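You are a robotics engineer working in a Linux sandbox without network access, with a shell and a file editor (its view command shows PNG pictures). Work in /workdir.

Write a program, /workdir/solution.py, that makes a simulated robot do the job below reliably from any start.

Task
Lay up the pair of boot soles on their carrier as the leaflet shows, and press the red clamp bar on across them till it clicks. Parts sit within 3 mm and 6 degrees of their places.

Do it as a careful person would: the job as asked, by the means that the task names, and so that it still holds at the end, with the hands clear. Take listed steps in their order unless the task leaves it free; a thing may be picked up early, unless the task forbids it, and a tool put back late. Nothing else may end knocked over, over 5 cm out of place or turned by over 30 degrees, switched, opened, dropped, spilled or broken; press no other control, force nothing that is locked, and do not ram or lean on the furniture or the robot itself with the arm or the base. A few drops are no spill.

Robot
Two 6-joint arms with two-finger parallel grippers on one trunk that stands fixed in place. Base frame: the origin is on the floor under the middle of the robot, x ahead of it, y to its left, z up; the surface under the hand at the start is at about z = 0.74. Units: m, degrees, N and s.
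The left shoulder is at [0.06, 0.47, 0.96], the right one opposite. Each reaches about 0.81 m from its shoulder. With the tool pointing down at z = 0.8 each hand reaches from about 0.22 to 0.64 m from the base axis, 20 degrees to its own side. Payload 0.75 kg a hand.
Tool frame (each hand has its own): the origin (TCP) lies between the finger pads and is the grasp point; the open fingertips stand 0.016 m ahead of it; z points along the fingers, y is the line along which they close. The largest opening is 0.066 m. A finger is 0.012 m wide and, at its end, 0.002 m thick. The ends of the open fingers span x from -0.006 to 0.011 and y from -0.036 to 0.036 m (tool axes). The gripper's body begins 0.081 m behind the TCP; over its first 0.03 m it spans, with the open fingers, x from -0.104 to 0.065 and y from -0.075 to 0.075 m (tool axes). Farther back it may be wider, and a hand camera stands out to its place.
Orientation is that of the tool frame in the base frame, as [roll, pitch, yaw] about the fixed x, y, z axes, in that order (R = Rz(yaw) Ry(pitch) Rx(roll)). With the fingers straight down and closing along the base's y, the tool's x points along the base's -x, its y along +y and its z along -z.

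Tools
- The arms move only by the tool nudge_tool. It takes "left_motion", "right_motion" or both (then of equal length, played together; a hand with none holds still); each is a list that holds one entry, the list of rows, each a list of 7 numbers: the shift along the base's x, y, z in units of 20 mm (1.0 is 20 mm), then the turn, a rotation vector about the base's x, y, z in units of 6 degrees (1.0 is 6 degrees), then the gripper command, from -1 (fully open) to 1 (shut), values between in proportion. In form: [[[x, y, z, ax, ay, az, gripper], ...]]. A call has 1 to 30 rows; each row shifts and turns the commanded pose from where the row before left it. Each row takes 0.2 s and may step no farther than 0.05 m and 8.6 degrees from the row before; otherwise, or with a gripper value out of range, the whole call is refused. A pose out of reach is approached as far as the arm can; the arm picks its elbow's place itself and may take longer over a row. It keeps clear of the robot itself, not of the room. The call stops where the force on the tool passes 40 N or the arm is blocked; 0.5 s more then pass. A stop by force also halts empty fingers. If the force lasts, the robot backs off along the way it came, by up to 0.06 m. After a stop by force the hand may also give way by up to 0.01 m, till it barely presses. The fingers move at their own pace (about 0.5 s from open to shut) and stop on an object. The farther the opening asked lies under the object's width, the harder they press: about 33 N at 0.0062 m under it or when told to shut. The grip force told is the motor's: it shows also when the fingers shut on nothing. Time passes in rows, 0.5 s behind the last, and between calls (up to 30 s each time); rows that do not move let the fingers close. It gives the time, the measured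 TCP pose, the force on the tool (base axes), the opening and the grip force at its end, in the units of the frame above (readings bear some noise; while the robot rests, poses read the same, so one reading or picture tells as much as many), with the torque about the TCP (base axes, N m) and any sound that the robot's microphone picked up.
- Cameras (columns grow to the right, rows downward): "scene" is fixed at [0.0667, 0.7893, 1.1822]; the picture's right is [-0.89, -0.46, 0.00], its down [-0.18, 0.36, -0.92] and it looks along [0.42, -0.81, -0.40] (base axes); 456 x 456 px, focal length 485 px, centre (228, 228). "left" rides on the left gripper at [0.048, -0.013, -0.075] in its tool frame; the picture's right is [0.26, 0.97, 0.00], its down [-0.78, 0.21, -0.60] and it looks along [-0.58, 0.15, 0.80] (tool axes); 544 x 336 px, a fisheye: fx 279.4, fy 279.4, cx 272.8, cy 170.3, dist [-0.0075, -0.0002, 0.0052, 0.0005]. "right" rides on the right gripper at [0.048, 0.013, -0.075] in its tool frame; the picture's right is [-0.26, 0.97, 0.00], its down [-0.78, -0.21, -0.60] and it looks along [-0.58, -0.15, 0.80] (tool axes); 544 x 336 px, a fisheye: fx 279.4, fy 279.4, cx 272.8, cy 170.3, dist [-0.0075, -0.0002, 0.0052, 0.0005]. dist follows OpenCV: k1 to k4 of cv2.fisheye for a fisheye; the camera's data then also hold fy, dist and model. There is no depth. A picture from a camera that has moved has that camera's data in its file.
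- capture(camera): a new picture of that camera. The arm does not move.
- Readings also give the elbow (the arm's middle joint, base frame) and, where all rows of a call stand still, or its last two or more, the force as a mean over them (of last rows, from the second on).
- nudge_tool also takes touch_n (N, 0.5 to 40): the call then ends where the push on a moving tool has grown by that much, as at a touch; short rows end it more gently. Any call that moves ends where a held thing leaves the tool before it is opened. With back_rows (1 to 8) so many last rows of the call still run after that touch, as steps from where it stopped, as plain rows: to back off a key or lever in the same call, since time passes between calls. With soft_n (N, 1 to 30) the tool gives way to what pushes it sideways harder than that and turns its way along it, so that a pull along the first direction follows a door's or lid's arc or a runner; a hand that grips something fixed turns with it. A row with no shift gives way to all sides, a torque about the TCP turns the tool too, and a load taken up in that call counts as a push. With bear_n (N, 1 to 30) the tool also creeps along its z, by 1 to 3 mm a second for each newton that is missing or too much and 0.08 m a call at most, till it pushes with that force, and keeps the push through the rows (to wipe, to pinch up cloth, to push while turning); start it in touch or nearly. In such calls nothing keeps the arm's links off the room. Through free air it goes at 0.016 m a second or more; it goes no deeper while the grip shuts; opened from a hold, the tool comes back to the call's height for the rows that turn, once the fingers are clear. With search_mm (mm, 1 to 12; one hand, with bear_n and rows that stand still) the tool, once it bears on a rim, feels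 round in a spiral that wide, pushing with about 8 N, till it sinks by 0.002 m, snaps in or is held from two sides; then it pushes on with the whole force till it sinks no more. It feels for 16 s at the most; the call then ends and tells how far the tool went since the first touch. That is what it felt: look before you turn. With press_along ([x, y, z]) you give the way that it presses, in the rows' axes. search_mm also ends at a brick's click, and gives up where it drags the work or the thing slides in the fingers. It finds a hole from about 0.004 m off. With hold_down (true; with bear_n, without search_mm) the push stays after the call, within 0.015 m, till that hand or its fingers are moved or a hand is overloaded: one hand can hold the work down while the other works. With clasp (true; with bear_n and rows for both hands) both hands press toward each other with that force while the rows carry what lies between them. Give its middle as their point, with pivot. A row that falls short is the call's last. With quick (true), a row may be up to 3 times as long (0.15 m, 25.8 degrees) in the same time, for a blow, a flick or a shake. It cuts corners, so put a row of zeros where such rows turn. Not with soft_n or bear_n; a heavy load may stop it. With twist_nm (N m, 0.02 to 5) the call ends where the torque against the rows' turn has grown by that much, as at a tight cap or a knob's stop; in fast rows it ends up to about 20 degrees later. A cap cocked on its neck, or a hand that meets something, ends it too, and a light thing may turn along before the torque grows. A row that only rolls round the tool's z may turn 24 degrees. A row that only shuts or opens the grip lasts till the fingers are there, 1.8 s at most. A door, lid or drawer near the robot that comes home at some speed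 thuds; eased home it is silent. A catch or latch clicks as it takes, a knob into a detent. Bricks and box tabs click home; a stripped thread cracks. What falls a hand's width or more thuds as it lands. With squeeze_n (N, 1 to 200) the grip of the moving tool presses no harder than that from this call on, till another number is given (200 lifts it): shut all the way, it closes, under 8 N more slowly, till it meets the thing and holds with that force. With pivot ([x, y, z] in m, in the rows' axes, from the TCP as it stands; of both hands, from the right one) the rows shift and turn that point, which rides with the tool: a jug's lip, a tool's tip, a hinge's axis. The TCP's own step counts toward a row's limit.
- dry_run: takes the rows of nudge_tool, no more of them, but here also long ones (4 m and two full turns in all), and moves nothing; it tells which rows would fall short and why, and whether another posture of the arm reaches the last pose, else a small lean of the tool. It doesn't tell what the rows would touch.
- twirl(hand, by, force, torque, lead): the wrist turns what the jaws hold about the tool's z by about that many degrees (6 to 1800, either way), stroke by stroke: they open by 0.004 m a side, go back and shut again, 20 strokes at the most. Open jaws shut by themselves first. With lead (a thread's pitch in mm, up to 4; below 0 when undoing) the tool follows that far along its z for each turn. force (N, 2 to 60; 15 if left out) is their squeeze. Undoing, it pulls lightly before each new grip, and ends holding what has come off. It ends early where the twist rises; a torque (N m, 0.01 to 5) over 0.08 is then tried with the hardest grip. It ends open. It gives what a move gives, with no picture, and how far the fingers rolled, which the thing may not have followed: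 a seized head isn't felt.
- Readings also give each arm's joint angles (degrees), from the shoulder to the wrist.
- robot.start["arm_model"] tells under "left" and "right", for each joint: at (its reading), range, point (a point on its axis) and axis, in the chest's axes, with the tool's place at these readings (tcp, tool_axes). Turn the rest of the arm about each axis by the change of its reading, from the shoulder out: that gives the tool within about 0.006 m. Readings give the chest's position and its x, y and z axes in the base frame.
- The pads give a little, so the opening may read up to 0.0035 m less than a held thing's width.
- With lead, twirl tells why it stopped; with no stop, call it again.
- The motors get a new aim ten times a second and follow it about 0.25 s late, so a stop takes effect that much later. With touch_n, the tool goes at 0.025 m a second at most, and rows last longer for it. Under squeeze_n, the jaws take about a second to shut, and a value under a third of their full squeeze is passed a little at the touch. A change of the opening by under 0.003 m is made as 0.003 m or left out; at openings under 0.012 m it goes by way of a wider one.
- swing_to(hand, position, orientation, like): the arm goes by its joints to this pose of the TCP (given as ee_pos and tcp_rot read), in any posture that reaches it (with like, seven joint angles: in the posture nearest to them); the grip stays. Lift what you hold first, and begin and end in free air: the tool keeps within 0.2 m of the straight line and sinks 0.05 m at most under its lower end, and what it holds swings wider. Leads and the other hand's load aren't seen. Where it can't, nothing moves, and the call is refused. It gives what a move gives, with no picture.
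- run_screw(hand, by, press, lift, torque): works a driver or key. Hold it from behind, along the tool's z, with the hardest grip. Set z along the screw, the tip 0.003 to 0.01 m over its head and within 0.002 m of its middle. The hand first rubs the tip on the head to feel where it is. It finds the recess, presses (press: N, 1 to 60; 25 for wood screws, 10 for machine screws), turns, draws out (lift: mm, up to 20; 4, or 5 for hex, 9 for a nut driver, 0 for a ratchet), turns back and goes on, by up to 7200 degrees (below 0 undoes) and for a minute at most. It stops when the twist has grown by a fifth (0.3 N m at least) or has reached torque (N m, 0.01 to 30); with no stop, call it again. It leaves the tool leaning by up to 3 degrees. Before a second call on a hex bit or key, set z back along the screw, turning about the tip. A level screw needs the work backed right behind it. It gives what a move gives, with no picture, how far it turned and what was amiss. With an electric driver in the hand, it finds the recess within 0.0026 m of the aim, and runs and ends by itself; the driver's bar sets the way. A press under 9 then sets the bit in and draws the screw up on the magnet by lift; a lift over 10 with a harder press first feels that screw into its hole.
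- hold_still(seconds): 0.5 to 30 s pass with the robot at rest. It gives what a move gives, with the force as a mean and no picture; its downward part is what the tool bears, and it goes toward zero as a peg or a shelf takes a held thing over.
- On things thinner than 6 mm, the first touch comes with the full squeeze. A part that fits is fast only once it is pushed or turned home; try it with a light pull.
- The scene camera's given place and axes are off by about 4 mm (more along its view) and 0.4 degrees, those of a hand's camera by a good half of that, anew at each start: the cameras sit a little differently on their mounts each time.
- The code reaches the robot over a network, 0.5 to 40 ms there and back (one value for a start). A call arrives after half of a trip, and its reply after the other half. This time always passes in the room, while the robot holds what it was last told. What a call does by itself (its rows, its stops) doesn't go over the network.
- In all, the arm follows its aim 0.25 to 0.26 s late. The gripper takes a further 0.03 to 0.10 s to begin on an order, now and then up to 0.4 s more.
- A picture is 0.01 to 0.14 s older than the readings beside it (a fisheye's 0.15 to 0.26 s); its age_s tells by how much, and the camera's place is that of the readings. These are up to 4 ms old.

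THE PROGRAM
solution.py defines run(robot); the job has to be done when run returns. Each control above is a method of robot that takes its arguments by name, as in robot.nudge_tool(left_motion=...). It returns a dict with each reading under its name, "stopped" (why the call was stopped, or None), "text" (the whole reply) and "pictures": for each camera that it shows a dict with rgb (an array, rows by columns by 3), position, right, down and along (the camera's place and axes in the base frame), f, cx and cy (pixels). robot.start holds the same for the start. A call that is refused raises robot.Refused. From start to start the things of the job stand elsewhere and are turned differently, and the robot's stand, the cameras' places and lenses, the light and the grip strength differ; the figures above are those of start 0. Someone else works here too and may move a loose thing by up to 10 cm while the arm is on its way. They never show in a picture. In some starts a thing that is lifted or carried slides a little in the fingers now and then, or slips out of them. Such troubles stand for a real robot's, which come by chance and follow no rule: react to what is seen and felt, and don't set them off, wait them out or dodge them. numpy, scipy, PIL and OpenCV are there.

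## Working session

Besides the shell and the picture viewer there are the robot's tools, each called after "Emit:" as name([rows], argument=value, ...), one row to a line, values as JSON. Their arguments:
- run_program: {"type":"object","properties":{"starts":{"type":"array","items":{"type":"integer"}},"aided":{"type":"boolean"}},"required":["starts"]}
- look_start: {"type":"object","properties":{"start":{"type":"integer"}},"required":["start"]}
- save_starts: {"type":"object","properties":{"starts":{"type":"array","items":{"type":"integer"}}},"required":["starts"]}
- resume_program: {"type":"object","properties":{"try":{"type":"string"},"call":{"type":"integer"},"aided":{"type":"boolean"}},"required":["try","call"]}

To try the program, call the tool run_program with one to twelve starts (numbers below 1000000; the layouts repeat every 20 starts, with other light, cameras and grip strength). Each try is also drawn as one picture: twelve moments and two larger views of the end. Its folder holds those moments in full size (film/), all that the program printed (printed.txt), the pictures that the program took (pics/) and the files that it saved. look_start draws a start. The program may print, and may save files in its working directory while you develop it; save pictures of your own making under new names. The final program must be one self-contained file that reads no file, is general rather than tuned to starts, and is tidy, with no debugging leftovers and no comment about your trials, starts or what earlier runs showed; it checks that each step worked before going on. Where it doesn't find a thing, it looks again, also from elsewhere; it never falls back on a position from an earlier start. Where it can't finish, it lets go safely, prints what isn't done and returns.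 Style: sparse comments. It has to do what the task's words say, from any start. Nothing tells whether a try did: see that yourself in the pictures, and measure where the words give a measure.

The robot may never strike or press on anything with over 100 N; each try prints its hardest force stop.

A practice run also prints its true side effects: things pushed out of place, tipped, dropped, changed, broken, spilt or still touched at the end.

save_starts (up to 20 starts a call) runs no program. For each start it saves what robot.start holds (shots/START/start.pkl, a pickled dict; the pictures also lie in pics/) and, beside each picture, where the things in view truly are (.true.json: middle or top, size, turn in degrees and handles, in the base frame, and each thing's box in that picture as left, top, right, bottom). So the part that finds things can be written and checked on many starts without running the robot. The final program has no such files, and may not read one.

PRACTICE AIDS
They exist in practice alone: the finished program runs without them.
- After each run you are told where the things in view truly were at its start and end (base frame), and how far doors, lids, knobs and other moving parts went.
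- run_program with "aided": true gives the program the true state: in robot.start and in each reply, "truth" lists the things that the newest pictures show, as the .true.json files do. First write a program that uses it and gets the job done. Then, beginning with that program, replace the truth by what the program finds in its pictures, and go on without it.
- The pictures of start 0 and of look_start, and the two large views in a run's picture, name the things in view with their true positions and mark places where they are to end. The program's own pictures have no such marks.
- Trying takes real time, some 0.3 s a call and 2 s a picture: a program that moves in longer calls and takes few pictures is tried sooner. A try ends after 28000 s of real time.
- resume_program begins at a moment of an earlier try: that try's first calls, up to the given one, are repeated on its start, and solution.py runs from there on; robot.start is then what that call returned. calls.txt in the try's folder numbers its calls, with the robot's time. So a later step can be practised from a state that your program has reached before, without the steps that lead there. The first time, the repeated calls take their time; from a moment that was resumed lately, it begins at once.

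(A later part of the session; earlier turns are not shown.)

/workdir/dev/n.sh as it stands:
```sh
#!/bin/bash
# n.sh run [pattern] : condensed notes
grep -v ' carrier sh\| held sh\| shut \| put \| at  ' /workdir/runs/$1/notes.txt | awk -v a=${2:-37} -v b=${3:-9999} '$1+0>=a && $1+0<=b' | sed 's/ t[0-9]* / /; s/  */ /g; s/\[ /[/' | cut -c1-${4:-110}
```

```bash
cd /workdir; cat src/g_job.py
```

```text
# ---------------------------------------------------------------- looking and moving


def gaze(hand, target, distance, spin):
    """Joint angles that point the hand's camera at a target from above."""
    away, eye = target - shoulder(hand), mount(hand)[:3, 3]
    for lean in range(0, 50, 10):
        R = (turn(2, np.degrees(np.arctan2(away[1], away[0]))) @ turn(1, -lean) @ turn(2, spin * SIDE[hand]) @ DOWN)[:3, :3]
        q, short = ik(hand, pose(R, target - R @ (eye + distance * unit(FINGERTIP - eye))), 25)
        if short < 15:
            break
    return q


def shows(view, shape, colour, T, free):
    """How much of a shape's place has its colour; not a number if too little of that place is in view."""
    uv = view.project(shape.inside, T)
    seen = sample(free, uv) > 0
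    return sample(view.colour(colour), uv[seen]).mean() if seen.mean() > 0.3 else np.nan


class Hold:
    """A part in a hand. The grasp is the tool's pose in the part's frame."""

    def __init__(self, part, arm, grasp):
        self.part, self.hand, self.origin = part, arm.hand, part.pose
        self.grasp = self.anchor = grasp
        self.share = 0
        squashes = part.kind == 'forefoot pad'
        self.shape = part.shape.squashed(unit(grasp[:3, 1] * [1, 1, 0]), arm.opening + 1.2) if squashes else part.shape


class Bench:
    """Both arms, and what is known of the carrier and the parts."""

    def __init__(self, robot):
        self.robot = robot
        self.arms = {hand: Arm(robot, hand) for hand in SIDE}
        self.cal = Calibration()
        self.white = {hand: np.ones(3) for hand in SIDE}
        self.parts = [Part(kind, side) for kind in PLACES for side in (1, -1)] + [Part('clamp bar', 0)]
        self.hold = self.busy = None

    def known(self, but=None):
        for part in self.parts:
            if part.seated:
                part.pose = self.cal.carrier() @ part.place
        return [part for part in self.parts if part.pose is not None and part is not but]

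    def relief(self, but=None):
        ground = BOARD if but is None or self.hold else min(apply(but.pose, but.shape.points)[:, 2].min(), BOARD)
        return Relief(fixtures(self.cal.carrier()) + [p for part in self.known(but) for p in patches(part.shape.cells, part.pose)], ground)

    def holds(self, hand):
        return self.hold if self.hold and self.hold.hand == hand else None

    def tool(self, hand):
        return self.cal.tool(hand, self.arms[hand].q)

    def run_through(self, hand, poses, free=True):
        path = np.unwrap(np.vstack([self.arms[hand].q, ik(hand, np.array(poses), 6)[0]]), period=360, axis=0)[1:]
        path[:, 5] = path[:, 5].clip(-172, 172)
        self.arms[hand].follow([self.cal.reading(hand, q) for q in path], free)

    def line(self, hand, *corners, free=False):
        """Straight from pose to pose, in short rows."""
        poses = [self.tool(hand) @ shift(*FINGERTIP)]
        for corner in corners:
            start = poses[-1]
            d = gap_between(corner @ shift(*FINGERTIP), start)
            for s in np.linspace(0, 1, int(norm(d[:3]) / 9 + norm(d[3:]) / 3) + 3)[1:]:
                s = s * (2 - s)
                poses.append(pose(twist(d * s)[:3, :3] @ start[:3, :3], start[:3, 3] + d[:3] * s))
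        self.run_through(hand, np.array(poses[1:]) @ shift(*-FINGERTIP), free)

    def travel(self, hand, goal, room=14):
        """Straight up, across no higher than need be, and straight down to the goal's joint angles."""
        arm = self.arms[hand]
        start = ik(hand, self.tool(hand))[0]
        start += 360 * np.round((arm.q - start) / 360)
        count = int(max(norm((goal - start)[3:]) / 7.5, abs(goal - start)[:3].max() / 4, norm((fk(hand, goal) - fk(hand, start))[:3, 3]) / 22)) + 6
        s = np.cumsum(np.minimum(np.minimum(np.arange(count), np.arange(count, 0, -1)), 4))[:, None]
        s = s / s[-1]
        T = fk(hand, start + (goal - start) * s)
        points = hand_points(max(arm.opening, 33 * (1 - arm.grip)))
        hold = self.holds(hand)
        if hold:
            points = np.vstack([points, apply(inv(hold.grasp), hold.shape.points)])
            up = T[:, :3, :3] @ hold.grasp[2, :3]
            upright = Rotation.from_rotvec(np.cross(up, unit(up[0] + (up[-1] - up[0]) * s))).as_matrix()
            T = T @ shift(z=-HAND)
            T[:, :3, :3] = upright @ T[:, :3, :3]
            T = T @ shift(z=HAND)
        rise = np.maximum(room - self.relief(hold and hold.part).clearance(apply(T, points), 10), 0)
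        rise = (rise - 4 * np.maximum(abs(np.arange(count) - np.arange(count)[:, None]) - 1, 0)).max(1).clip(0)
        steps = lambda height: height * (1 - np.cos(np.linspace(0, np.pi, int(height / 11) + 3)[1:-1])) / 2 if height > 1 else np.zeros(0)
        down = np.r_[steps(rise[-1])[::-1], 0] if rise[-1] > 0 else np.zeros(0)
        self.run_through(hand, [*shift(z=steps(rise[0])) @ T[0], *shift(z=rise) @ T, *shift(z=down) @ T[-1]])

    def picture(self, hand):
        view = View(self.robot.capture(camera=hand)['pictures'][hand], self.arms[hand], self.white[hand])
        view.T = self.cal.camera(view)
        view.hide_fingers(self.cal.tool(hand, view.q))
        return view

    def look(self, hand):
        """A picture, which also updates the pose of the held part and of the carrier."""
        view = self.picture(hand)
        if self.holds(hand):
            self.check_hold(view)
        free, carrier = view.without(self.known()), self.cal.carrier()
        view.carrier = carrier
        if len(outline(view, CARRIER, carrier, free)[0]) > 120:
            fit = lock([view], CARRIER, 'light', carrier, [8, 8, 0, 0, 0, 2], [10, 10, 4, 2, 2, 3], free=[free])
            note('carrier', view, fit, CARRIER, free, gap_between(fit.T @ shift(*CARRIER.centre), carrier @ shift(*CARRIER.centre)))  #dbg
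            if fit.share > 0.6:
                self.cal.update(view, fit)
        if self.holds(hand):
            self.hold.part.pose = self.cal.tool(hand, view.q) @ inv(self.hold.grasp)
        return view

    def check_hold(self, view):
        """Measure how the part lies in the fingers. Its outline tells little of its depth, so that stays as it was unless the part has slid."""
        hold, tool = self.hold, self.cal.tool(view.hand, view.q)
        part, frame, anchor = hold.part, tool @ shift(*FINGERTIP), tool @ inv(hold.anchor)
        pitch = 0.4 if part.kind in ('heel cushion', 'forefoot pad') else 2.5
        if hold.share:
            top = hold.shape.sunk(6) if part.width < 5 else hold.shape
            fit = Fit([view], top, part.colour, tool @ inv(hold.grasp), [0.6, 0.3, 0.3, 0.4, pitch, 0.6], anchor, frame, reaches=(5, 4, 3, 2, 2))
        else:
            fit = lock([view], hold.shape, part.colour, anchor, [4, 0, 2, 0, 0, 8], [2.5, 0.7, 1, 1.2, min(2 * pitch, 1.5), 4], frame)
        note('held', view, fit, hold.shape, view.free, gap_between(inv(frame) @ fit.T @ inv(anchor) @ frame, np.eye(4)))  #dbg
        if fit.share < max(hold.share - 0.15, 0.6):
            slid = lock([view], hold.shape, part.colour, anchor, [12, 0, 12, 0, 12 * (pitch > 1), 4], [8, 1, 8, 1.5, 3 * pitch, 3], frame, tries=6)
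            note('held wide', view, slid, hold.shape, view.free, gap_between(inv(frame) @ slid.T @ inv(anchor) @ frame, np.eye(4)))  #dbg
            if slid.share > max(fit.share + 0.12, 0.68):
                fit, hold.share = slid, 0
        if fit.share < 0.5:
            raise Trouble(f'the {part.name} is not seen in the hand')
        part.pose, hold.grasp = fit.T, inv(fit.T) @ tool
        if not hold.share:
            hold.anchor, hold.share = hold.grasp, fit.share

    def view_of(self, hand, x, y, distance, spin):
        """Look at a spot given in the carrier's frame."""
        self.travel(hand, gaze(hand, apply(self.cal.carrier(), [x, y, 770]), distance, spin), 40)
        return self.look(hand)

    def another_view(self, hand, target, distance, views):
        """Look at a point from a direction unlike those of earlier views."""
        q = np.array([gaze(hand, target, distance, spin) for spin in range(-180, 180, 20)])
        tools = fk(hand, q)
        sight = unit((tools @ mount(hand))[:, :3, 3] - target)
        cost = np.minimum(strain(hand, tools), 5) + abs(q - self.arms[hand].q).max(1) / 150 + ramp(sight[:, 2], 0.8, 0.5)
        for view in views:
            cost += 3 * ramp(sight @ unit(view.T[:3, 3] - target), 0.8, 1)
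        self.travel(hand, q[cost.argmin()], 25)
        return self.look(hand)

    def use(self, hand):
        if self.busy not in (None, hand):
            self.park(self.busy)
        self.busy = hand

    def park(self, hand):
        self.arms[hand].set_grip(66)
        self.travel(hand, gaze(hand, apply(self.cal.carrier(), [0, 330 * SIDE[hand], 770]), 330, 90), 25)

    # ------------------------------------------------------------ finding things

    def find_carrier(self, hand):
        for x, y, spin in ((500, 30, 140), (450, 100, 0), (560, -20, -120), (480, 60, 70)):
            q = gaze(hand, np.array([x, y * SIDE[hand], 770]), 330, spin)
            self.travel(hand, q, 40)
            view = self.picture(hand)
            if not self.cal.mounted[hand]:
                view.T = mount(hand)
                fit = lock([view], Fingers(view.opening), 'light', np.eye(4), [4, 4, 4, 0, 0, 0], [3, 3, 3, 0.01, 0.01, 0.01], free=[view.frame])
                note('fingers', view, fit, Fingers(view.opening), view.frame, fit.T[:3, 3])  #dbg
                if fit.share < 0.5:
                    continue
                self.cal.mounts[hand], self.cal.mounted[hand] = inv(fit.T) @ mount(hand), True
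                view.T = self.cal.camera(view)
                view.hide_fingers(self.cal.tool(hand, view.q))
            for _, T in search([view], [view.free], CARRIER, 'light', 0, (300, 750, -250, 250), np.arange(-21, 22, 3)):
                fit = lock([view], CARRIER, 'light', T, [4, 4, 0, 6, 6, 0], [20, 20, 20, 5, 5, 5], tries=6)
                note('found carrier', view, fit, CARRIER, view.free, fit.T[:3, 3])  #dbg
                if fit.share > 0.6:
                    if not any(self.cal.x):
                        self.cal.loosen(40, fit.T)
                    self.cal.update(view, fit)
                    sole = sample(view.rgb, view.project(CARRIER.inside, view.carrier))
                    sole = sole[(sole.mean(1) > np.percentile(sole.mean(1), 30)) & (sole.max(1) < 250) | (sole.mean(1) == np.sort(sole.mean(1))[len(sole) // 2])]
                    self.white[hand] = np.median(sole / sole.mean(1)[:, None], 0)
                    return
        raise Trouble('the carrier is not to be seen')

    def refine(self, part, views, T, span, rocks=False):
        """Fit a part near a pose. One view tells little of a flat part's tilt."""
        sunk = part.depth == 6 and norm(apply(T, part.shape.centre) - apply(self.cal.carrier() @ part.place, part.shape.centre)) < 6
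        free, shape = [view.without(self.known(part)) for view in views], part.shape.sunk(FLOOR - T[2, 3]) if sunk else part.shape
        rocks = rocks or part.width < 5
        fit = lock(views, shape, part.colour, T, [span, span, 0, *[min(2 * span, 8) * rocks] * 2, 4], [10, 10, 4, *[10 if rocks else 1] * 2, 10], free=free)
        seen = [shows(view, shape, part.colour, fit.T, mask) for view, mask in zip(views, free)]
        fit.worth = fit.share * min(np.nan_to_num(np.fmax.reduce(seen)) * 2, 1) * min(fit.count / 30, 1)
        note(part.name, views[-1], fit, shape, free[-1], np.r_[gap_between(fit.T @ shift(*part.shape.centre), T @ shift(*part.shape.centre)), fit.worth])  #dbg
        return fit

    def spot(self, part, views, area, heights):
        """The best fit of a part anywhere in an area of the table."""
        free = [view.without(self.known(part)) for view in views]
        yaws = [0] if len(part.turns) > 2 else np.arange(0, 360 / len(part.turns), 10)
        found = sorted((hit for z in heights for hit in search(views, free, part.shape, part.colour, z, area, yaws)), key=lambda hit: -hit[0])
        fits = [self.refine(part, views, T, 4) for score, T in found[:3] if score > max(0.2, 0.75 * found[0][0])]
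        return max(fits, key=lambda fit: fit.worth, default=None)

    def survey(self, hand):
        side = SIDE[hand]
        self.find_carrier(hand)
        for x, y, distance, spin in ((-40, 60, 230, 0), (30, 50, 220, -80), (40, 60, 200, 110)):
            self.view_of(hand, x, y * side, distance, spin)
        views = [self.view_of(hand, x, y * side, 325, spin) for x, y, spin in ((-70, 260, -100), (0, 330, 0), (60, 280, 100))]
        x, y = self.cal.carrier()[:2, 3]
        area = (x - 260, x + 260, *sorted([y + 140 * side, y + 560 * side]))
        for part in self.parts:
            if part.pose is None and (part.side == side or part.kind in ('insole', 'clamp bar')):
                fit = self.spot(part, views, area, [SPACERS if part.kind == 'insole' else BOARD])
                if fit and fit.worth > 0.65:
                    part.pose = fit.T
        self.park(hand)

    def find(self, part):
        """Look for a part about where it was last seen, then all over the table."""
        middle = apply(self.cal.carrier(), [0, 0, BOARD])
        spots = [middle + [0, y, 0] for y in (290, 0, -290)]
        if part.pose is not None:
            spots.insert(0, np.r_[apply(part.pose, part.shape.centre)[:2], BOARD])
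        part.pose, part.seated = None, False
        for spot in spots:
            hand, views = 'left' if spot[1] > 0 else 'right', []
            self.use(hand)
            self.arms[hand].set_grip(66)
            for _ in range(3):
                views.append(self.another_view(hand, spot, 310, views))
            fit = self.spot(part, views, (spot[0] - 230, spot[0] + 230, spot[1] - 220, spot[1] + 220), (TABLE, BOARD, SPACERS, FLOOR, FLOOR + 10))
            if fit and fit.worth > 0.3:
                spot, views = apply(fit.T, part.shape.centre), []
                for _ in range(2):
                    views.append(self.another_view(hand, spot, 220, views))
                flat, aslant = (self.refine(part, views, fit.T, 6, rocks) for rocks in (False, True))
                fit = aslant if aslant.worth > flat.worth + 0.15 else flat
                if fit.worth > 0.55:
                    part.pose = fit.T
                    return
        raise Trouble(f'the {part.name} is not to be seen')
```

```bash
cd /workdir; cat src/h_lay.py; cat dev/rec.py
```

```text
# ---------------------------------------------------------------- the job


class Job(Bench):
    def approach(self, part):
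        """Choose hand and grasp, and measure the part anew from just over it."""
        for _ in range(4):
            if part.pose is None:
                self.find(part)
            cost, hand, grasp, _, _ = plan(part, self.cal.carrier(), self.relief(part))
            note('plan', None, None, None, None, (part.name, hand, round(cost, 1), round(np.degrees(np.arctan2(grasp[2, 0], -grasp[2, 2])))))  #dbg
            if np.isinf(cost):
                raise Trouble(f'no way to take the {part.name}')
            self.use(hand)
            before = part.pose
            self.arms[hand].set_grip(66)
            self.travel(hand, ik(hand, shift(z=45) @ before @ grasp)[0])
            fit = self.refine(part, [self.look(hand)], before, 8)
            if fit.worth < 0.5:
                self.find(part)
                continue
            part.pose = fit.T @ turn(2, (heading(before) - heading(fit.T)) * (len(part.turns) > 2))
            if tilt(part.pose) < 4:
                part.pose = level(*apply(part.pose, part.shape.centre), heading(part.pose)) @ shift(*-part.shape.centre)
            if norm(gap_between(part.pose @ grasp, before @ grasp)[:3]) < 12:
                return hand, grasp
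        raise Trouble(f'the {part.name} does not keep still')

    def pick(self, part):
        hand, grasp = self.approach(part)
        arm, goal, tip = self.arms[hand], part.pose @ grasp, shift(*FINGERTIP)
        arm.jaws(part.opening)
        self.line(hand, part.pose @ shift(z=part.shape.centre[2] * 2 + 12 - apply(grasp, FINGERTIP)[2]) @ grasp, goal, free=True)
        high = (self.tool(hand) @ tip - goal @ tip)[2, 3]
        if abs(high) > 1.4 and part.width > 5:
            self.line(hand, shift(z=9) @ goal, shift(z=-0.6 * np.clip(high, -3, 3)) @ goal)
        note('at', None, None, None, None, gap_between(self.tool(hand) @ tip, goal @ tip))  #dbg
        off = gap_between(inv(goal @ tip) @ self.tool(hand) @ tip, np.eye(4))
        arm.jaws(0)
        note('shut', None, None, None, None, (arm.opening, arm.reply[hand + '_gripper_force']))  #dbg
        if not 0.7 * part.width - 4 < arm.opening < part.width + 6:
            self.let_go(hand, part)
            raise Trouble(f'the fingers missed the {part.name}')
        self.hold = Hold(part, arm, grasp @ shift(off[0], 0, off[2]))
        self.line(hand, shift(z=25) @ self.tool(hand), free=True)
        self.look(hand)

    def lower(self, goal, final):
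        """Set the held part down at a pose in the carrier's frame. A part that lands on the brink of its seat is lifted and tried anew."""
        hand, part = self.hold.hand, self.hold.part
        middle, aim = shift(*part.shape.centre[:2]), np.zeros(3)
        depth, sink = (part.depth, 2) if final and part.depth else (0, -0.5)
        tool = lambda carrier, z: carrier @ goal @ middle @ level(*aim[:2], z, aim[2]) @ inv(middle) @ self.hold.grasp
        hover = max(depth + 10, 6 - self.relief(part).clearance(apply(self.cal.carrier() @ goal, part.shape.points), 6))
        self.travel(hand, ik(hand, tool(self.cal.carrier(), hover))[0])
        for attempt in range(8):
            if attempt:
                self.line(hand, shift(z=depth + 8 - foot[:, 2].min()) @ self.tool(hand))
            carrier = self.look(hand).carrier
            now = inv(carrier @ goal) @ part.pose
            if len(part.turns) > 2:
                goal = goal @ turn(2, heading(now))
            self.line(hand, tool(carrier, max(now[2, 3] - 3, depth + 4)), tool(carrier, sink))
            self.cal.loosen(0.5)
            now = inv(self.look(hand).carrier @ goal) @ part.pose
            miss = np.r_[(inv(middle) @ now @ middle)[:2, 3], heading(now)]
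            foot, ways = apply(now, self.hold.shape.foot), circle(1, 24).T
            overhang = ((foot[:, :2] @ ways).max(0) - (part.shape.foot[:, :2] @ ways).max(0)).max()
            note('poke', None, None, None, None, np.r_[miss, overhang, foot[:, 2].min(), foot[:, 2].max(), self.arms[hand].force[2]])  #dbg
            if not final or foot[:, 2].max() < max(depth - 1.2, 3) and overhang < part.play + 0.12 * attempt:
                return
            wish = 0.7 * circle(1, 5)[attempt % 5] * (attempt > 2) * bool(depth)
            aim += 0.7 * (np.r_[wish, 0] - miss.clip(-2, 2))

    def let_go(self, hand, part):
        self.arms[hand].rest()
        self.arms[hand].jaws(part.opening)
        self.hold = None
        self.line(hand, shift(z=45) @ self.tool(hand), free=True)
        self.arms[hand].jaws(66)

    def put(self):
        hand, part, carrier = self.hold.hand, self.hold.part, self.cal.carrier()
        cost, _, _, goal, final = plan(part, carrier, self.relief(part), (hand, self.hold.grasp))
        note('put', None, None, None, None, (round(cost, 1), final))  #dbg
        if np.isinf(cost):
            raise Trouble(f'no way to put the {part.name} down')
        self.lower(inv(carrier) @ goal, final)
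        self.let_go(hand, part)
        if final:
            self.inspect(hand, part)

    def inspect(self, hand, part):
        """Measure from two sides whether a part sits in its place."""
        views = [self.look(hand)]
        views.append(self.another_view(hand, apply(part.pose, part.shape.centre), 190, views))
        carrier = self.cal.carrier()
        for view in views:
            view.T = carrier @ inv(view.carrier) @ view.T
        places = part.places(carrier)
        place = places[abs(wrap(heading(places) - heading(part.pose))).argmin()]
        fit = self.refine(part, views, place, 2)
        miss = gap_between(fit.T @ shift(*part.shape.centre), place @ shift(*part.shape.centre))
        note('inspect', None, None, None, None, np.r_[miss, fit.worth])  #dbg
        part.pose = fit.T
        part.seated = fit.worth > 0.5 and norm(miss[:2]) < 2.5 and miss[2] < {'clamp bar': 6, 'toe guard': 3, 'insole': 2.5}.get(part.kind, 1.6) and tilt(fit.T) < 3.5
        if fit.worth <= 0.5:
            self.find(part)

    def press(self, bar):
        y, yaw, lean = (a.ravel() for a in np.meshgrid((-12, 12), np.arange(0, 360, 15), np.arange(-30, 41, 5)))
        relief = self.relief()
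        tools = level(0, y, -relief.clearance(apply(self.cal.carrier(), [[0, 12, 0]])) + 5 * abs(np.sin(np.radians(lean))), yaw) @ turn(1, lean) @ DOWN @ shift(*-FINGERTIP)
        costs = np.array([awkwardness(hand, self.cal.carrier() @ shift(z=2) @ tools, 0, relief) + (lean / 20) ** 2 for hand in SIDE])
        side, k = np.unravel_index(costs.argmin(), costs.shape)
        hand = list(SIDE)[side]
        note('press', None, None, None, None, (hand, y[k], yaw[k], lean[k]))  #dbg
        self.use(hand)
        arm = self.arms[hand]
        arm.set_grip(0)
        self.travel(hand, ik(hand, self.cal.carrier() @ shift(z=25) @ tools[k])[0])
        view = self.look(hand)
        self.line(hand, view.carrier @ shift(z=1) @ tools[k])
        for force in (10, 20, 30):
            arm.nudge([[0, 0, 0, 0, 0, 0, 1]] * 3, bear_n=force, press_along=[0, 0, -1])
            note('pressed', None, None, None, None, (arm.force, gap_between(self.tool(hand) @ shift(*FINGERTIP), view.carrier @ tools[k] @ shift(*FINGERTIP)), arm.reply['text'][-300:]))  #dbg
            self.look(hand)
        arm.nudge([[0, 0, 0.7, 0, 0, 0, 1]] * 4)
        arm.sync(arm.q)

    def recover(self):
        """After a stop or a failed check: get the arms clear and the hand empty."""
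        for arm in self.arms.values():
            if arm.astray:
                arm.nudge([[0, 0, 0.6, 0, 0, 0, arm.grip]] * 3)
                arm.sync(arm.q)
        if self.hold:
            hand, part = self.hold.hand, self.hold.part
            if self.arms[hand].opening > 0.5:
                self.travel(hand, ik(hand, shift(z=20) @ self.hold.origin @ self.hold.grasp)[0])
                self.line(hand, shift(z=1.5) @ self.hold.origin @ self.hold.grasp)
                part.pose = self.hold.origin
            self.let_go(hand, part)
            self.find(part)

    def lay(self, part):
        for _ in range(3):
            try:
                self.pick(part)
                self.put()
            except Trouble as trouble:
                note('TROUBLE', None, None, None, None, trouble)  #dbg
                self.recover()
            if part.seated:
                return
        raise Trouble(f'the {part.name} could not be laid')

    def work(self):
        for hand, side in SIDE.items():
            self.arms[hand].sync(ik(hand, shift(360, 420 * side, 1000) @ DOWN)[0])
        for hand in SIDE:
            self.survey(hand)
        for part in self.parts:
            self.lay(part)
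        self.press(self.parts[-1])
        self.park(self.busy)


def run(robot):
    Job(robot).work()


import pickle, traceback
np.set_printoptions(precision=2,suppress=True,linewidth=200)
LOG=[]; NOTES=[]; CLOCK=[0,0]
def note(what,view,fit,shape,free,data):
    NOTES.append('%d t%.0f %s %s %s'%(CLOCK[1],CLOCK[0],what,'' if fit is None else 'sh%.2f n%d'%(fit.share,fit.count),data if not isinstance(data,tuple) else ' '.join(map(str,data))))
class Recorder:
    def __init__(s,robot): s.robot=robot; s.start=robot.start; s.Refused=robot.Refused; LOG.append(('start',{},{k:v for k,v in robot.start.items() if k!='pictures'}))
    def __getattr__(s,name):
        def call(**kw):
            CLOCK[1]+=1
            try: r=getattr(s.robot,name)(**kw)
            except s.robot.Refused as e: LOG.append((name,kw,str(e))); NOTES.append('refused '+str(e)); raise
            CLOCK[0]=r.get('clock',CLOCK[0]); c=dict(r)
            c['pictures']={k:{a:b for a,b in p.items() if a!='rgb'} for k,p in r.get('pictures',{}).items()}
            if r.get('stopped') or 'sound' in r.get('text','').lower() or 'click' in r.get('text','').lower(): NOTES.append('%d TEXT %s'%(CLOCK[1],[l for l in r['text'].split('\n') if not l.startswith(('left_','right_','chest','clock'))]))
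            LOG.append((name,kw,c)); return r
        return call
_run=run
def run(robot):
    try: _run(Recorder(robot))
    except Exception: NOTES.append(traceback.format_exc()); print(NOTES[-1][-200:])
    pickle.dump(LOG,open('log.pkl','wb')); open('notes.txt','w').write('\n'.join(NOTES)+'\n')
_lay=Job.lay
def lay(s,part):
    try: _lay(s,part)
    except Trouble as t: note('SKIP',None,None,None,None,t)
Job.lay=lay
```

```bash
cd /workdir; ls runs | tail -12; for s in 3 5; do echo == $s; dev/n.sh 019_start$s 37 9999 150 | grep -v "^[0-9]* \(left\|right\|clamp\) " ; done
```

```text
017_start14
017_start3
017_start7
018_start0
018_start3
018_start7
019_start0
019_start14
019_start3
019_start5
019_start7
019_start8
== 3
37 plan left heel cushion left 0.1 10
48 poke [0.62 0.37 0.17 0.73 4.35 4.45 -0.3 ]
55 inspect [0.26 -0.21 1.05 1.38 -0.48 -0.12 0.88]
55 plan right heel cushion right 0.1 10
67 TROUBLE the fingers missed the right heel cushion
67 plan right heel cushion right 0.1 10
78 poke [0.37 0.69 -0.23 0.78 2.83 3.1 -0.2 ]
85 inspect [0.42 0.16 1.3 -0.46 1.15 -0.24 0.91]
85 plan left shank left 0.1 10
94 held wide sh0.81 n69 [-5.88 0.07 -8.04 0.47 0.16 -0.04]
98 poke [-0.3 0.11 -0.32 0.43 0.22 0.8 -0.9 ]
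102 plan left shank left 0.1 10
113 poke [0.89 -0.53 0.28 0.93 2.09 5.64 2. ]
117 poke [0.24 0.59 -0. 0.63 1.12 1.99 -1. ]
124 inspect [0.15 0.24 -0.04 -0.77 -0.24 -0.1 0.85]
124 plan right shank right 1.9 35
138 poke [1.71 1.9 0.14 2.61 6.84 8.54 -0.8 ]
142 poke [-0.9 -0.69 -0.03 1.11 3.09 3.51 -0.7 ]
149 inspect [-0.35 -0.22 0.14 1.31 0.06 -0.82 0.91]
149 plan left forefoot pad left 0.1 10
162 poke [-0.5 -0.69 -0.23 0.74 0.97 1.4 -0.9 ]
169 inspect [-0.87 -0.34 0.51 0.49 -0.17 0.24 0.93]
169 plan right forefoot pad right 6.7 -45
181 poke [0.11 0.59 -0.03 0.51 4.32 4.62 -0.4 ]
189 inspect [-0.28 -0.44 0.19 1.27 0.97 2.57 0.89]
189 plan left heel counter left 0.5 5
201 held wide sh0.52 n74 [0.11 -0.11 9.37 0.63 8.81 0.5 ]
203 held wide sh0.81 n71 [2.21 -0.04 5.42 -0.73 -2.26 4.14]
203 poke [-3.51 -1.43 -4.07 5.98 6.14 8.14 9.7 ]
207 poke [-0.98 1.6 1.55 2.07 6.19 6.66 7.5 ]
211 poke [0.65 0.2 0.34 0.68 2.53 2.74 -0.5 ]
218 inspect [-0.56 0.26 0.12 0.04 0.09 -1.44 0.94]
218 plan right heel counter right 0.5 10
233 poke [-1.46 -2.1 -0.21 2.53 9.72 10.39 0.3 ]
237 poke [0.59 0.66 0.48 0.83 2.4 5.36 -0.9 ]
241 poke [0.03 0.98 0.02 0.97 4.47 5.01 0.6 ]
245 poke [-0.02 1.01 -0.55 1.19 1.81 2.57 2.2 ]
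253 inspect [-0.49 -0.18 0.06 -0.36 -0.84 0.03 0.89]
253 plan left toe guard left 1.0 25
267 plan left toe guard left 1.0 20
278 held wide sh0.67 n65 [0.25 -0.51 -3.76 -0.34 -0.27 0.28]
278 poke [4.91 -1.02 0.24 4.95 3.01 9.72 4.3 ]
282 poke [2.45 -0.67 -0.4 2.52 4.28 8.71 4.1 ]
286 poke [-0.99 -1.07 -0.29 1.53 3.42 4.2 -1.3 ]
293 inspect [0.04 1.84 -0.49 -0.78 -2.7 2.82 0.78]
293 plan right toe guard right 5.3 35
306 poke [1.59 -1.59 -0.23 2.2 10.58 11.67 0.3 ]
310 poke [-0.6 0.85 -0.02 1.04 3.54 3.86 -0.9 ]
318 inspect [-0.46 -1.22 -0.22 5.07 -6.56 -0.67 0.8 ]
318 plan right toe guard left 1.7 40
326 held wide sh0.73 n58 [0.85 -0.27 -2.35 -2.41 4.99 3.29]
330 poke [1.39 0.31 -0.58 1.42 9.23 10.28 0.8 ]
334 poke [1.98 -1.15 -0.16 2.27 7.78 9.23 5.1 ]
338 poke [-1.44 -0.36 0.78 2.07 4.01 4.47 0.8 ]
342 poke [-0.18 -1.52 -0.07 1.5 8.44 9.15 0.8 ]
346 poke [-1.14 -0.2 0.12 1.23 4.93 6.01 0.5 ]
350 poke [-0.56 -1.26 -0.46 1.4 5.27 5.89 -0.1 ]
354 poke [-1.2 -0.38 0.8 1.83 0.79 2.92 -1.3 ]
361 inspect [-2.39 0.64 -0.11 -1.31 -1.48 1.52 0.72]
361 plan left insole right 8.6 35
376 poke [2.04 -1.21 0.06 2.3 3.16 8.97 -0.3 ]
380 plan left insole left 0.8 0
390 held wide sh0.89 n97 [4.64 0.05 0.7 0.11 4.32 0.46]
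392 poke [0.95 -1.11 -0.23 1.77 1.72 3.56 7.9 ]
396 poke [-0.45 0.18 0.27 0.6 -0.1 1.66 3.7 ]
403 inspect [-0.32 0.29 1.87 -0.33 -0.04 0.19 0.93]
403 plan right insole left 1.1 -10
415 poke [0.4 -0.77 -0.22 1.17 2.06 2.78 0.2 ]
422 inspect [0.48 -1.26 3.99 0.27 0.07 0.15 0.86]
422 plan right insole left 0.9 15
434 poke [1.1 -1.43 -0.03 1.82 1.33 6.25 6.1 ]
438 poke [0.81 -0.54 -0.03 0.99 1.91 6.09 2.1 ]
442 poke [-0.13 -0.14 0.33 0.76 6.27 7.79 -0.4 ]
446 poke [0.09 0.21 0.09 0.37 5.6 7.15 -0.3 ]
450 poke [0.04 -0.06 -0.12 0.24 4.61 6.08 -0.3 ]
453 TEXT ["left joints allow a turn about the tool's z of: [50.0, -300.0]", 'stopped in row 3 (left hand): the held thing left the tool; the commanded
453 TROUBLE the left arm stopped: stopped in row 3 (left hand): the held thing left the tool; the commanded pose is now the measured one
469 plan right insole left 0.7 10
481 plan right insole left 0.7 10
493 plan right insole left 0.7 10
505 plan right insole left 0.7 10
516 held wide sh0.92 n91 [0.2 -0.05 0.05 0.15 3.3 0.37]
516 poke [7.93 1.75 -1.45 7.63 3.37 25.25 10.4 ]
520 held wide sh0.92 n92 [0.11 -0.03 0.08 0.13 3.35 0.21]
520 poke [6.91 1.72 0. 6.72 5.06 26.75 3.5 ]
524 held wide sh0.89 n93 [0.42 -0.09 -0.13 0.39 3.71 0.16]
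524 poke [6.1 1.73 0.13 5.9 2.63 26.3 2.6 ]
528 held wide sh0.91 n93 [-0.11 0.04 0.15 0.52 4.22 0.18]
528 poke [4.76 0.56 0.1 4.25 0.91 25.71 -0.2 ]
532 poke [0.01 -0.6 1.66 3.47 0.53 13.29 0.4 ]
536 poke [-0.72 0.96 0.64 1.83 5.96 7.33 -1.1 ]
540 poke [-0.83 0.63 0.16 0.85 0.81 5.46 8.9 ]
544 poke [0.01 -1.83 -0.4 2.28 3.6 12.97 -0.1 ]
551 inspect [0.41 1.15 2.17 -0.39 0.36 0.21 0.87]
551 plan clamp bar right 5.2 10
565 poke [-1.19 1.15 -0.25 1.95 0.33 0.62 0.2 ]
569 plan clamp bar left 1.9 35
587 poke [-1.2 -4.91 -0.28 5.41 10.62 11.05 -0.9 ]
591 poke [1.48 0.29 -0.17 1.51 8.4 9.5 6.2 ]
598 inspect [-1.28 1.85 2.76 -0.43 1.61 -0.24 0.89]
598 press left 12 0 0
602 pressed [0.7 0.5 11.6] [ 1.77 -1.01 1.12 -0.5 -0.55 -0.03] 
604 pressed [-5.7 4.8 17.7] [2.2 -1.36 0.89 -0.72 -0.82 -0.19] gripper_force: 0.1
606 pressed [-6.2 5.8 24.4] [5.24 -3.44 -0.1 -1.58 -1.83 -0.37] e: 0.1
== 5
37 plan left heel cushion left 0.1 10
49 poke [0.89 0.68 0.16 1.11 1.2 1.28 -1.1 ]
53 poke [-0.47 0.33 0.07 0.57 1.99 2.04 -0.8 ]
60 inspect [-0.99 0.23 1.19 1.26 -1.14 -0.09 0.89]
60 plan right heel cushion right 0.1 10
74 poke [-0.27 0.04 0.02 0.27 3.17 3.3 0.3 ]
81 inspect [-0.34 -0.57 0.9 1.27 0.82 0.33 0.88]
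81 plan left shank left 0.1 10
94 poke [1.47 0.43 -0.39 1.48 4.8 5.68 0.3 ]
98 poke [-0.58 0. 0.15 0.58 1.53 2.59 0.5 ]
105 inspect [-0.59 -0.08 -0.13 -1.27 -0.16 0.13 0.88]
105 plan right shank right 0.2 15
119 poke [0.15 -0.29 0.13 0.37 3.74 4.2 -0.5 ]
126 inspect [-0.23 -0.02 0.02 0.61 -0.84 0.29 0.93]
126 plan left forefoot pad left 0.2 20
138 poke [0.51 0.43 0.14 0.45 3.94 4.24 0.2 ]
145 inspect [-0.11 -0.6 1.26 1.04 -0.06 0.25 0.82]
145 plan right forefoot pad right 1.5 35
157 held wide sh0.76 n80 [1.12 -0.17 2.93 -0.77 -0.75 -1.27]
159 poke [0.64 -2.01 -0.03 0.91 2.06 2.58 0.6 ]
166 inspect [0.47 -0.87 0.32 0.41 0.09 0.44 0.89]
166 plan left heel counter left 0.4 5
179 poke [-0.18 0.07 -0.1 0.25 3.05 3.09 0. ]
186 inspect [-0.44 0.21 0.09 0.22 -0.02 -0.55 0.96]
186 plan right heel counter right 0.5 10
199 poke [-0.81 -0.48 -0.35 1.07 4.66 5.58 1.5 ]
203 poke [0.25 0.5 0.34 0.54 3.33 3.58 -0.5 ]
211 inspect [-1.25 0.23 -0.6 -0.35 -0.72 -0.57 0.87]
211 plan left toe guard left 1.1 25
223 poke [0.49 0.6 0.39 0.68 2.59 2.7 -1. ]
230 inspect [-0.25 1.62 0.5 -1.87 -3.62 0.78 0.77]
230 plan left toe guard left 1.1 25
237 held wide sh0.70 n71 [1.26 0.28 5.55 -1.56 2.89 0.88]
241 poke [-0.2 0.01 -0.02 0.21 1.08 1.45 -0.4 ]
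248 inspect [-0.29 1.63 0.26 -1.23 -2.63 1.35 0.81]
248 plan right toe guard right 3.6 40
257 held wide sh0.86 n81 [0.06 0.83 2.96 -1.88 -2.34 -0.59]
259 held wide sh0.67 n83 [1.09 0.06 0.65 -0.74 -0.42 -1.79]
261 held wide sh0.70 n82 [-4.1 -0.78 4.1 1.36 4.13 1.27]
261 poke [0.32 -0.47 -0.34 0.47 1.6 4.59 -0.9 ]
269 inspect [0.34 -2.12 0.54 2.02 -5.65 -3.32 0.76]
269 plan right toe guard left 2.1 35
282 poke [3.45 -2.74 0.38 4.44 9.83 12.44 3.3 ]
286 poke [0.84 -0.91 -0.15 1.19 9.15 11.88 7.7 ]
290 poke [0.57 1.52 0.2 1.54 9.32 10. 0.6 ]
294 poke [-0.62 0.51 -0.91 1.34 8.92 9.57 0.3 ]
298 poke [0.04 1.13 0.13 1.07 8.99 9.57 0.1 ]
302 poke [0.66 0.19 0.08 0.69 7.73 8.21 1.4 ]
306 held wide sh0.71 n82 [-0.25 0.11 -0.53 -0.53 -0.15 -1.61]
306 poke [0.13 -1.21 0.49 1.46 9.47 10.59 6.7 ]
310 poke [-1.04 0.34 -0.21 1.2 8.77 9.55 0.9 ]
318 inspect [-0.01 -0.94 4.76 -7.37 -9.92 -1.67 0.75]
318 plan right toe guard right 2.8 45
328 held wide sh0.72 n62 [0.18 0.02 2.71 0.35 2.51 -2.03]
330 poke [0.32 0.05 -0.13 0.32 4.32 4.67 -0.2 ]
337 inspect [0. -2.02 -1.97 4.6 -1.2 -5.03 0.77]
337 SKIP the right toe guard could not be laid
337 plan left insole right 7.3 20
347 TEXT ["right joints allow a turn about the tool's z of: [30.0, -310.0]", 'stopped in row 15 (right hand): the held thing left the tool; the comman
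347 TROUBLE the right arm stopped: stopped in row 15 (right hand): the held thing left the tool; the commanded pose is now the measured one
377 plan left insole left 0.6 0
389 poke [0.65 -0.94 0.04 1.06 0.56 4.56 3.6 ]
393 poke [0.2 -1.21 -0.12 1.41 1.02 4.21 0.1 ]
397 poke [-0.51 0.57 -0.13 0.95 1.75 2.06 -0.1 ]
404 inspect [-0.49 0.59 0.76 -0.64 0.43 0.04 0.95]
404 plan right insole left 3.7 -20
415 held wide sh0.83 n121 [2.99 -0.48 -1.08 0.73 3.15 -1.88]
417 poke [1.29 0.5 0.12 1.48 2.4 3.81 0.5 ]
421 poke [-0.05 -0.18 0.22 0.58 1.59 2.18 0.7 ]
428 inspect [0.1 -0.7 2.06 2.26 -0.19 0.35 0.91]
428 plan clamp bar right 1.6 30
442 poke [-2.01 3.21 0.09 3.65 11.9 13.95 -0.1 ]
446 poke [-0.73 0.83 -0.04 1.14 8.64 10.64 2.9 ]
450 poke [1.11 -0.97 -0.19 1.7 3.32 3.57 -0.1 ]
457 inspect [-0.46 -1.53 -1.38 0.01 -1.34 0.05 0.86]
457 press left 12 105 5
462 pressed [0.8 -0.6 1.2] [ 3.2 -3.04 4.02 -1.02 -1.15 -0.02] p: 0.066
464 pressed [-4.3 4.7 20.1] [5.36 -4.88 0.22 -1.64 -1.83 0. ] pper_force: 0.1
466 pressed [-7.4 7.1 24.9] [7.25 -6.45 -1.09 -2.28 -2.53 0.08] : 0.2
```

```bash
cd /workdir; grep -h -i "click\|sound" runs/019_*/notes.txt | cut -c1-300; ls runs/019_start5; cat runs/019_start5/printed.txt | tail; python3 - <<'E'
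import pickle
for r in ('019_start5','019_start3','019_start7','019_start14'):
    L=pickle.load(open(f'runs/{r}/log.pkl','rb'))
    print(r,len(L))
    for i,(n,kw,c) in enumerate(L):
        if 'bear_n' in kw:
            print(i,kw['bear_n'],[l for l in c['text'].split('\n') if not l.startswith(('left_','right_','chest','clock'))], c['left_force'], c['right_force'])
            for t in L[i+1][2].get('truth',[]):
                if 'bar' in str(t.get('name')): print('   ',t)
E
```

```text
calls.txt
film
film.png
log.pkl
notes.txt
pics
printed.txt
solution.py
019_start5 471
462 10 ["left joints allow a turn about the tool's z of: [320.0, -20.0]"] [0.8, -0.6, 1.2] [-0.5, -0.6, -0.6]
    {'name': 'clamp bar', 'centre': [0.489, 0.049, 0.796], 'size': [0.21, 0.024, 0.014], 'yaw': 90.0, 'tilt': 0, 'foot_top_z': [0.789, 0.803]}
464 20 ["left joints allow a turn about the tool's z of: [320.0, -20.0]"] [-4.3, 4.7, 20.1] [-0.3, -0.1, 0.3]
    {'name': 'clamp bar', 'centre': [0.49, 0.049, 0.795], 'size': [0.21, 0.024, 0.014], 'yaw': 90.0, 'tilt': 0, 'foot_top_z': [0.788, 0.802]}
466 30 ["left joints allow a turn about the tool's z of: [320.0, -20.0]", 'heard: snap'] [-7.4, 7.1, 24.9] [-0.3, 0.6, -0.4]
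    {'name': 'clamp bar', 'centre': [0.492, 0.047, 0.794], 'size': [0.21, 0.024, 0.014], 'yaw': 90.0, 'tilt': 0, 'foot_top_z': [0.787, 0.801]}
019_start3 611
602 10 ["left joints allow a turn about the tool's z of: [210.0, -130.0]"] [0.7, 0.5, 11.6] [0.2, 0.6, 0.4]
    {'name': 'clamp bar', 'centre': [0.488, 0.113, 0.795], 'size': [0.21, 0.024, 0.014], 'yaw': 89.0, 'tilt': 0, 'foot_top_z': [0.788, 0.802]}
604 20 ["left joints allow a turn about the tool's z of: [210.0, -130.0]"] [-5.7, 4.8, 17.7] [0.7, 0.5, 0.5]
    {'name': 'clamp bar', 'centre': [0.488, 0.113, 0.795], 'size': [0.21, 0.024, 0.014], 'yaw': 89.0, 'tilt': 0, 'foot_top_z': [0.788, 0.802]}
606 30 ["left joints allow a turn about the tool's z of: [210.0, -130.0]", 'heard: snap'] [-6.2, 5.8, 24.4] [0.4, 0.0, -0.1]
    {'name': 'clamp bar', 'centre': [0.491, 0.111, 0.794], 'size': [0.21, 0.024, 0.014], 'yaw': 89.0, 'tilt': 0, 'foot_top_z': [0.787, 0.801]}
019_start7 433
423 10 ["right joints allow a turn about the tool's z of: [310.0, -30.0]"] [0.0, 0.7, 0.0] [0.0, 2.0, 7.0]
    {'name': 'clamp bar', 'centre': [0.438, 0.0, 0.796], 'size': [0.21, 0.024, 0.014], 'yaw': 90.0, 'tilt': 0, 'foot_top_z': [0.788, 0.803]}
425 20 ["right joints allow a turn about the tool's z of: [310.0, -30.0]"] [0.3, 0.4, -0.1] [-3.3, -4.4, 17.6]
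    {'name': 'clamp bar', 'centre': [0.438, 0.001, 0.795], 'size': [0.21, 0.024, 0.014], 'yaw': 90.0, 'tilt': 0, 'foot_top_z': [0.788, 0.802]}
427 30 ["right joints allow a turn about the tool's z of: [310.0, -30.0]", 'heard: snap'] [0.4, -0.7, -0.5] [-5.4, -6.7, 21.1]
    {'name': 'clamp bar', 'centre': [0.441, 0.004, 0.794], 'size': [0.21, 0.024, 0.014], 'yaw': 90.0, 'tilt': 0, 'foot_top_z': [0.787, 0.801]}
019_start14 722
713 10 ["right joints allow a turn about the tool's z of: [130.0, -210.0]"] [0.2, 0.4, -0.5] [1.5, 2.3, 2.9]
    {'name': 'clamp bar', 'centre': [0.486, -0.103, 0.796], 'size': [0.21, 0.024, 0.014], 'yaw': 91.0, 'tilt': 0, 'foot_top_z': [0.789, 0.803]}
715 20 ["right joints allow a turn about the tool's z of: [130.0, -210.0]"] [0.0, -0.4, 0.7] [-4.8, -4.5, 20.1]
    {'name': 'clamp bar', 'centre': [0.486, -0.103, 0.795], 'size': [0.21, 0.024, 0.014], 'yaw': 91.0, 'tilt': 0, 'foot_top_z': [0.788, 0.802]}
717 30 ["right joints allow a turn about the tool's z of: [130.0, -210.0]"] [0.0, -0.1, 0.0] [-7.7, -6.0, 24.1]
    {'name': 'clamp bar', 'centre': [0.489, -0.1, 0.795], 'size': [0.21, 0.024, 0.014], 'yaw': 91.0, 'tilt': 0, 'foot_top_z': [0.788, 0.802]}
```

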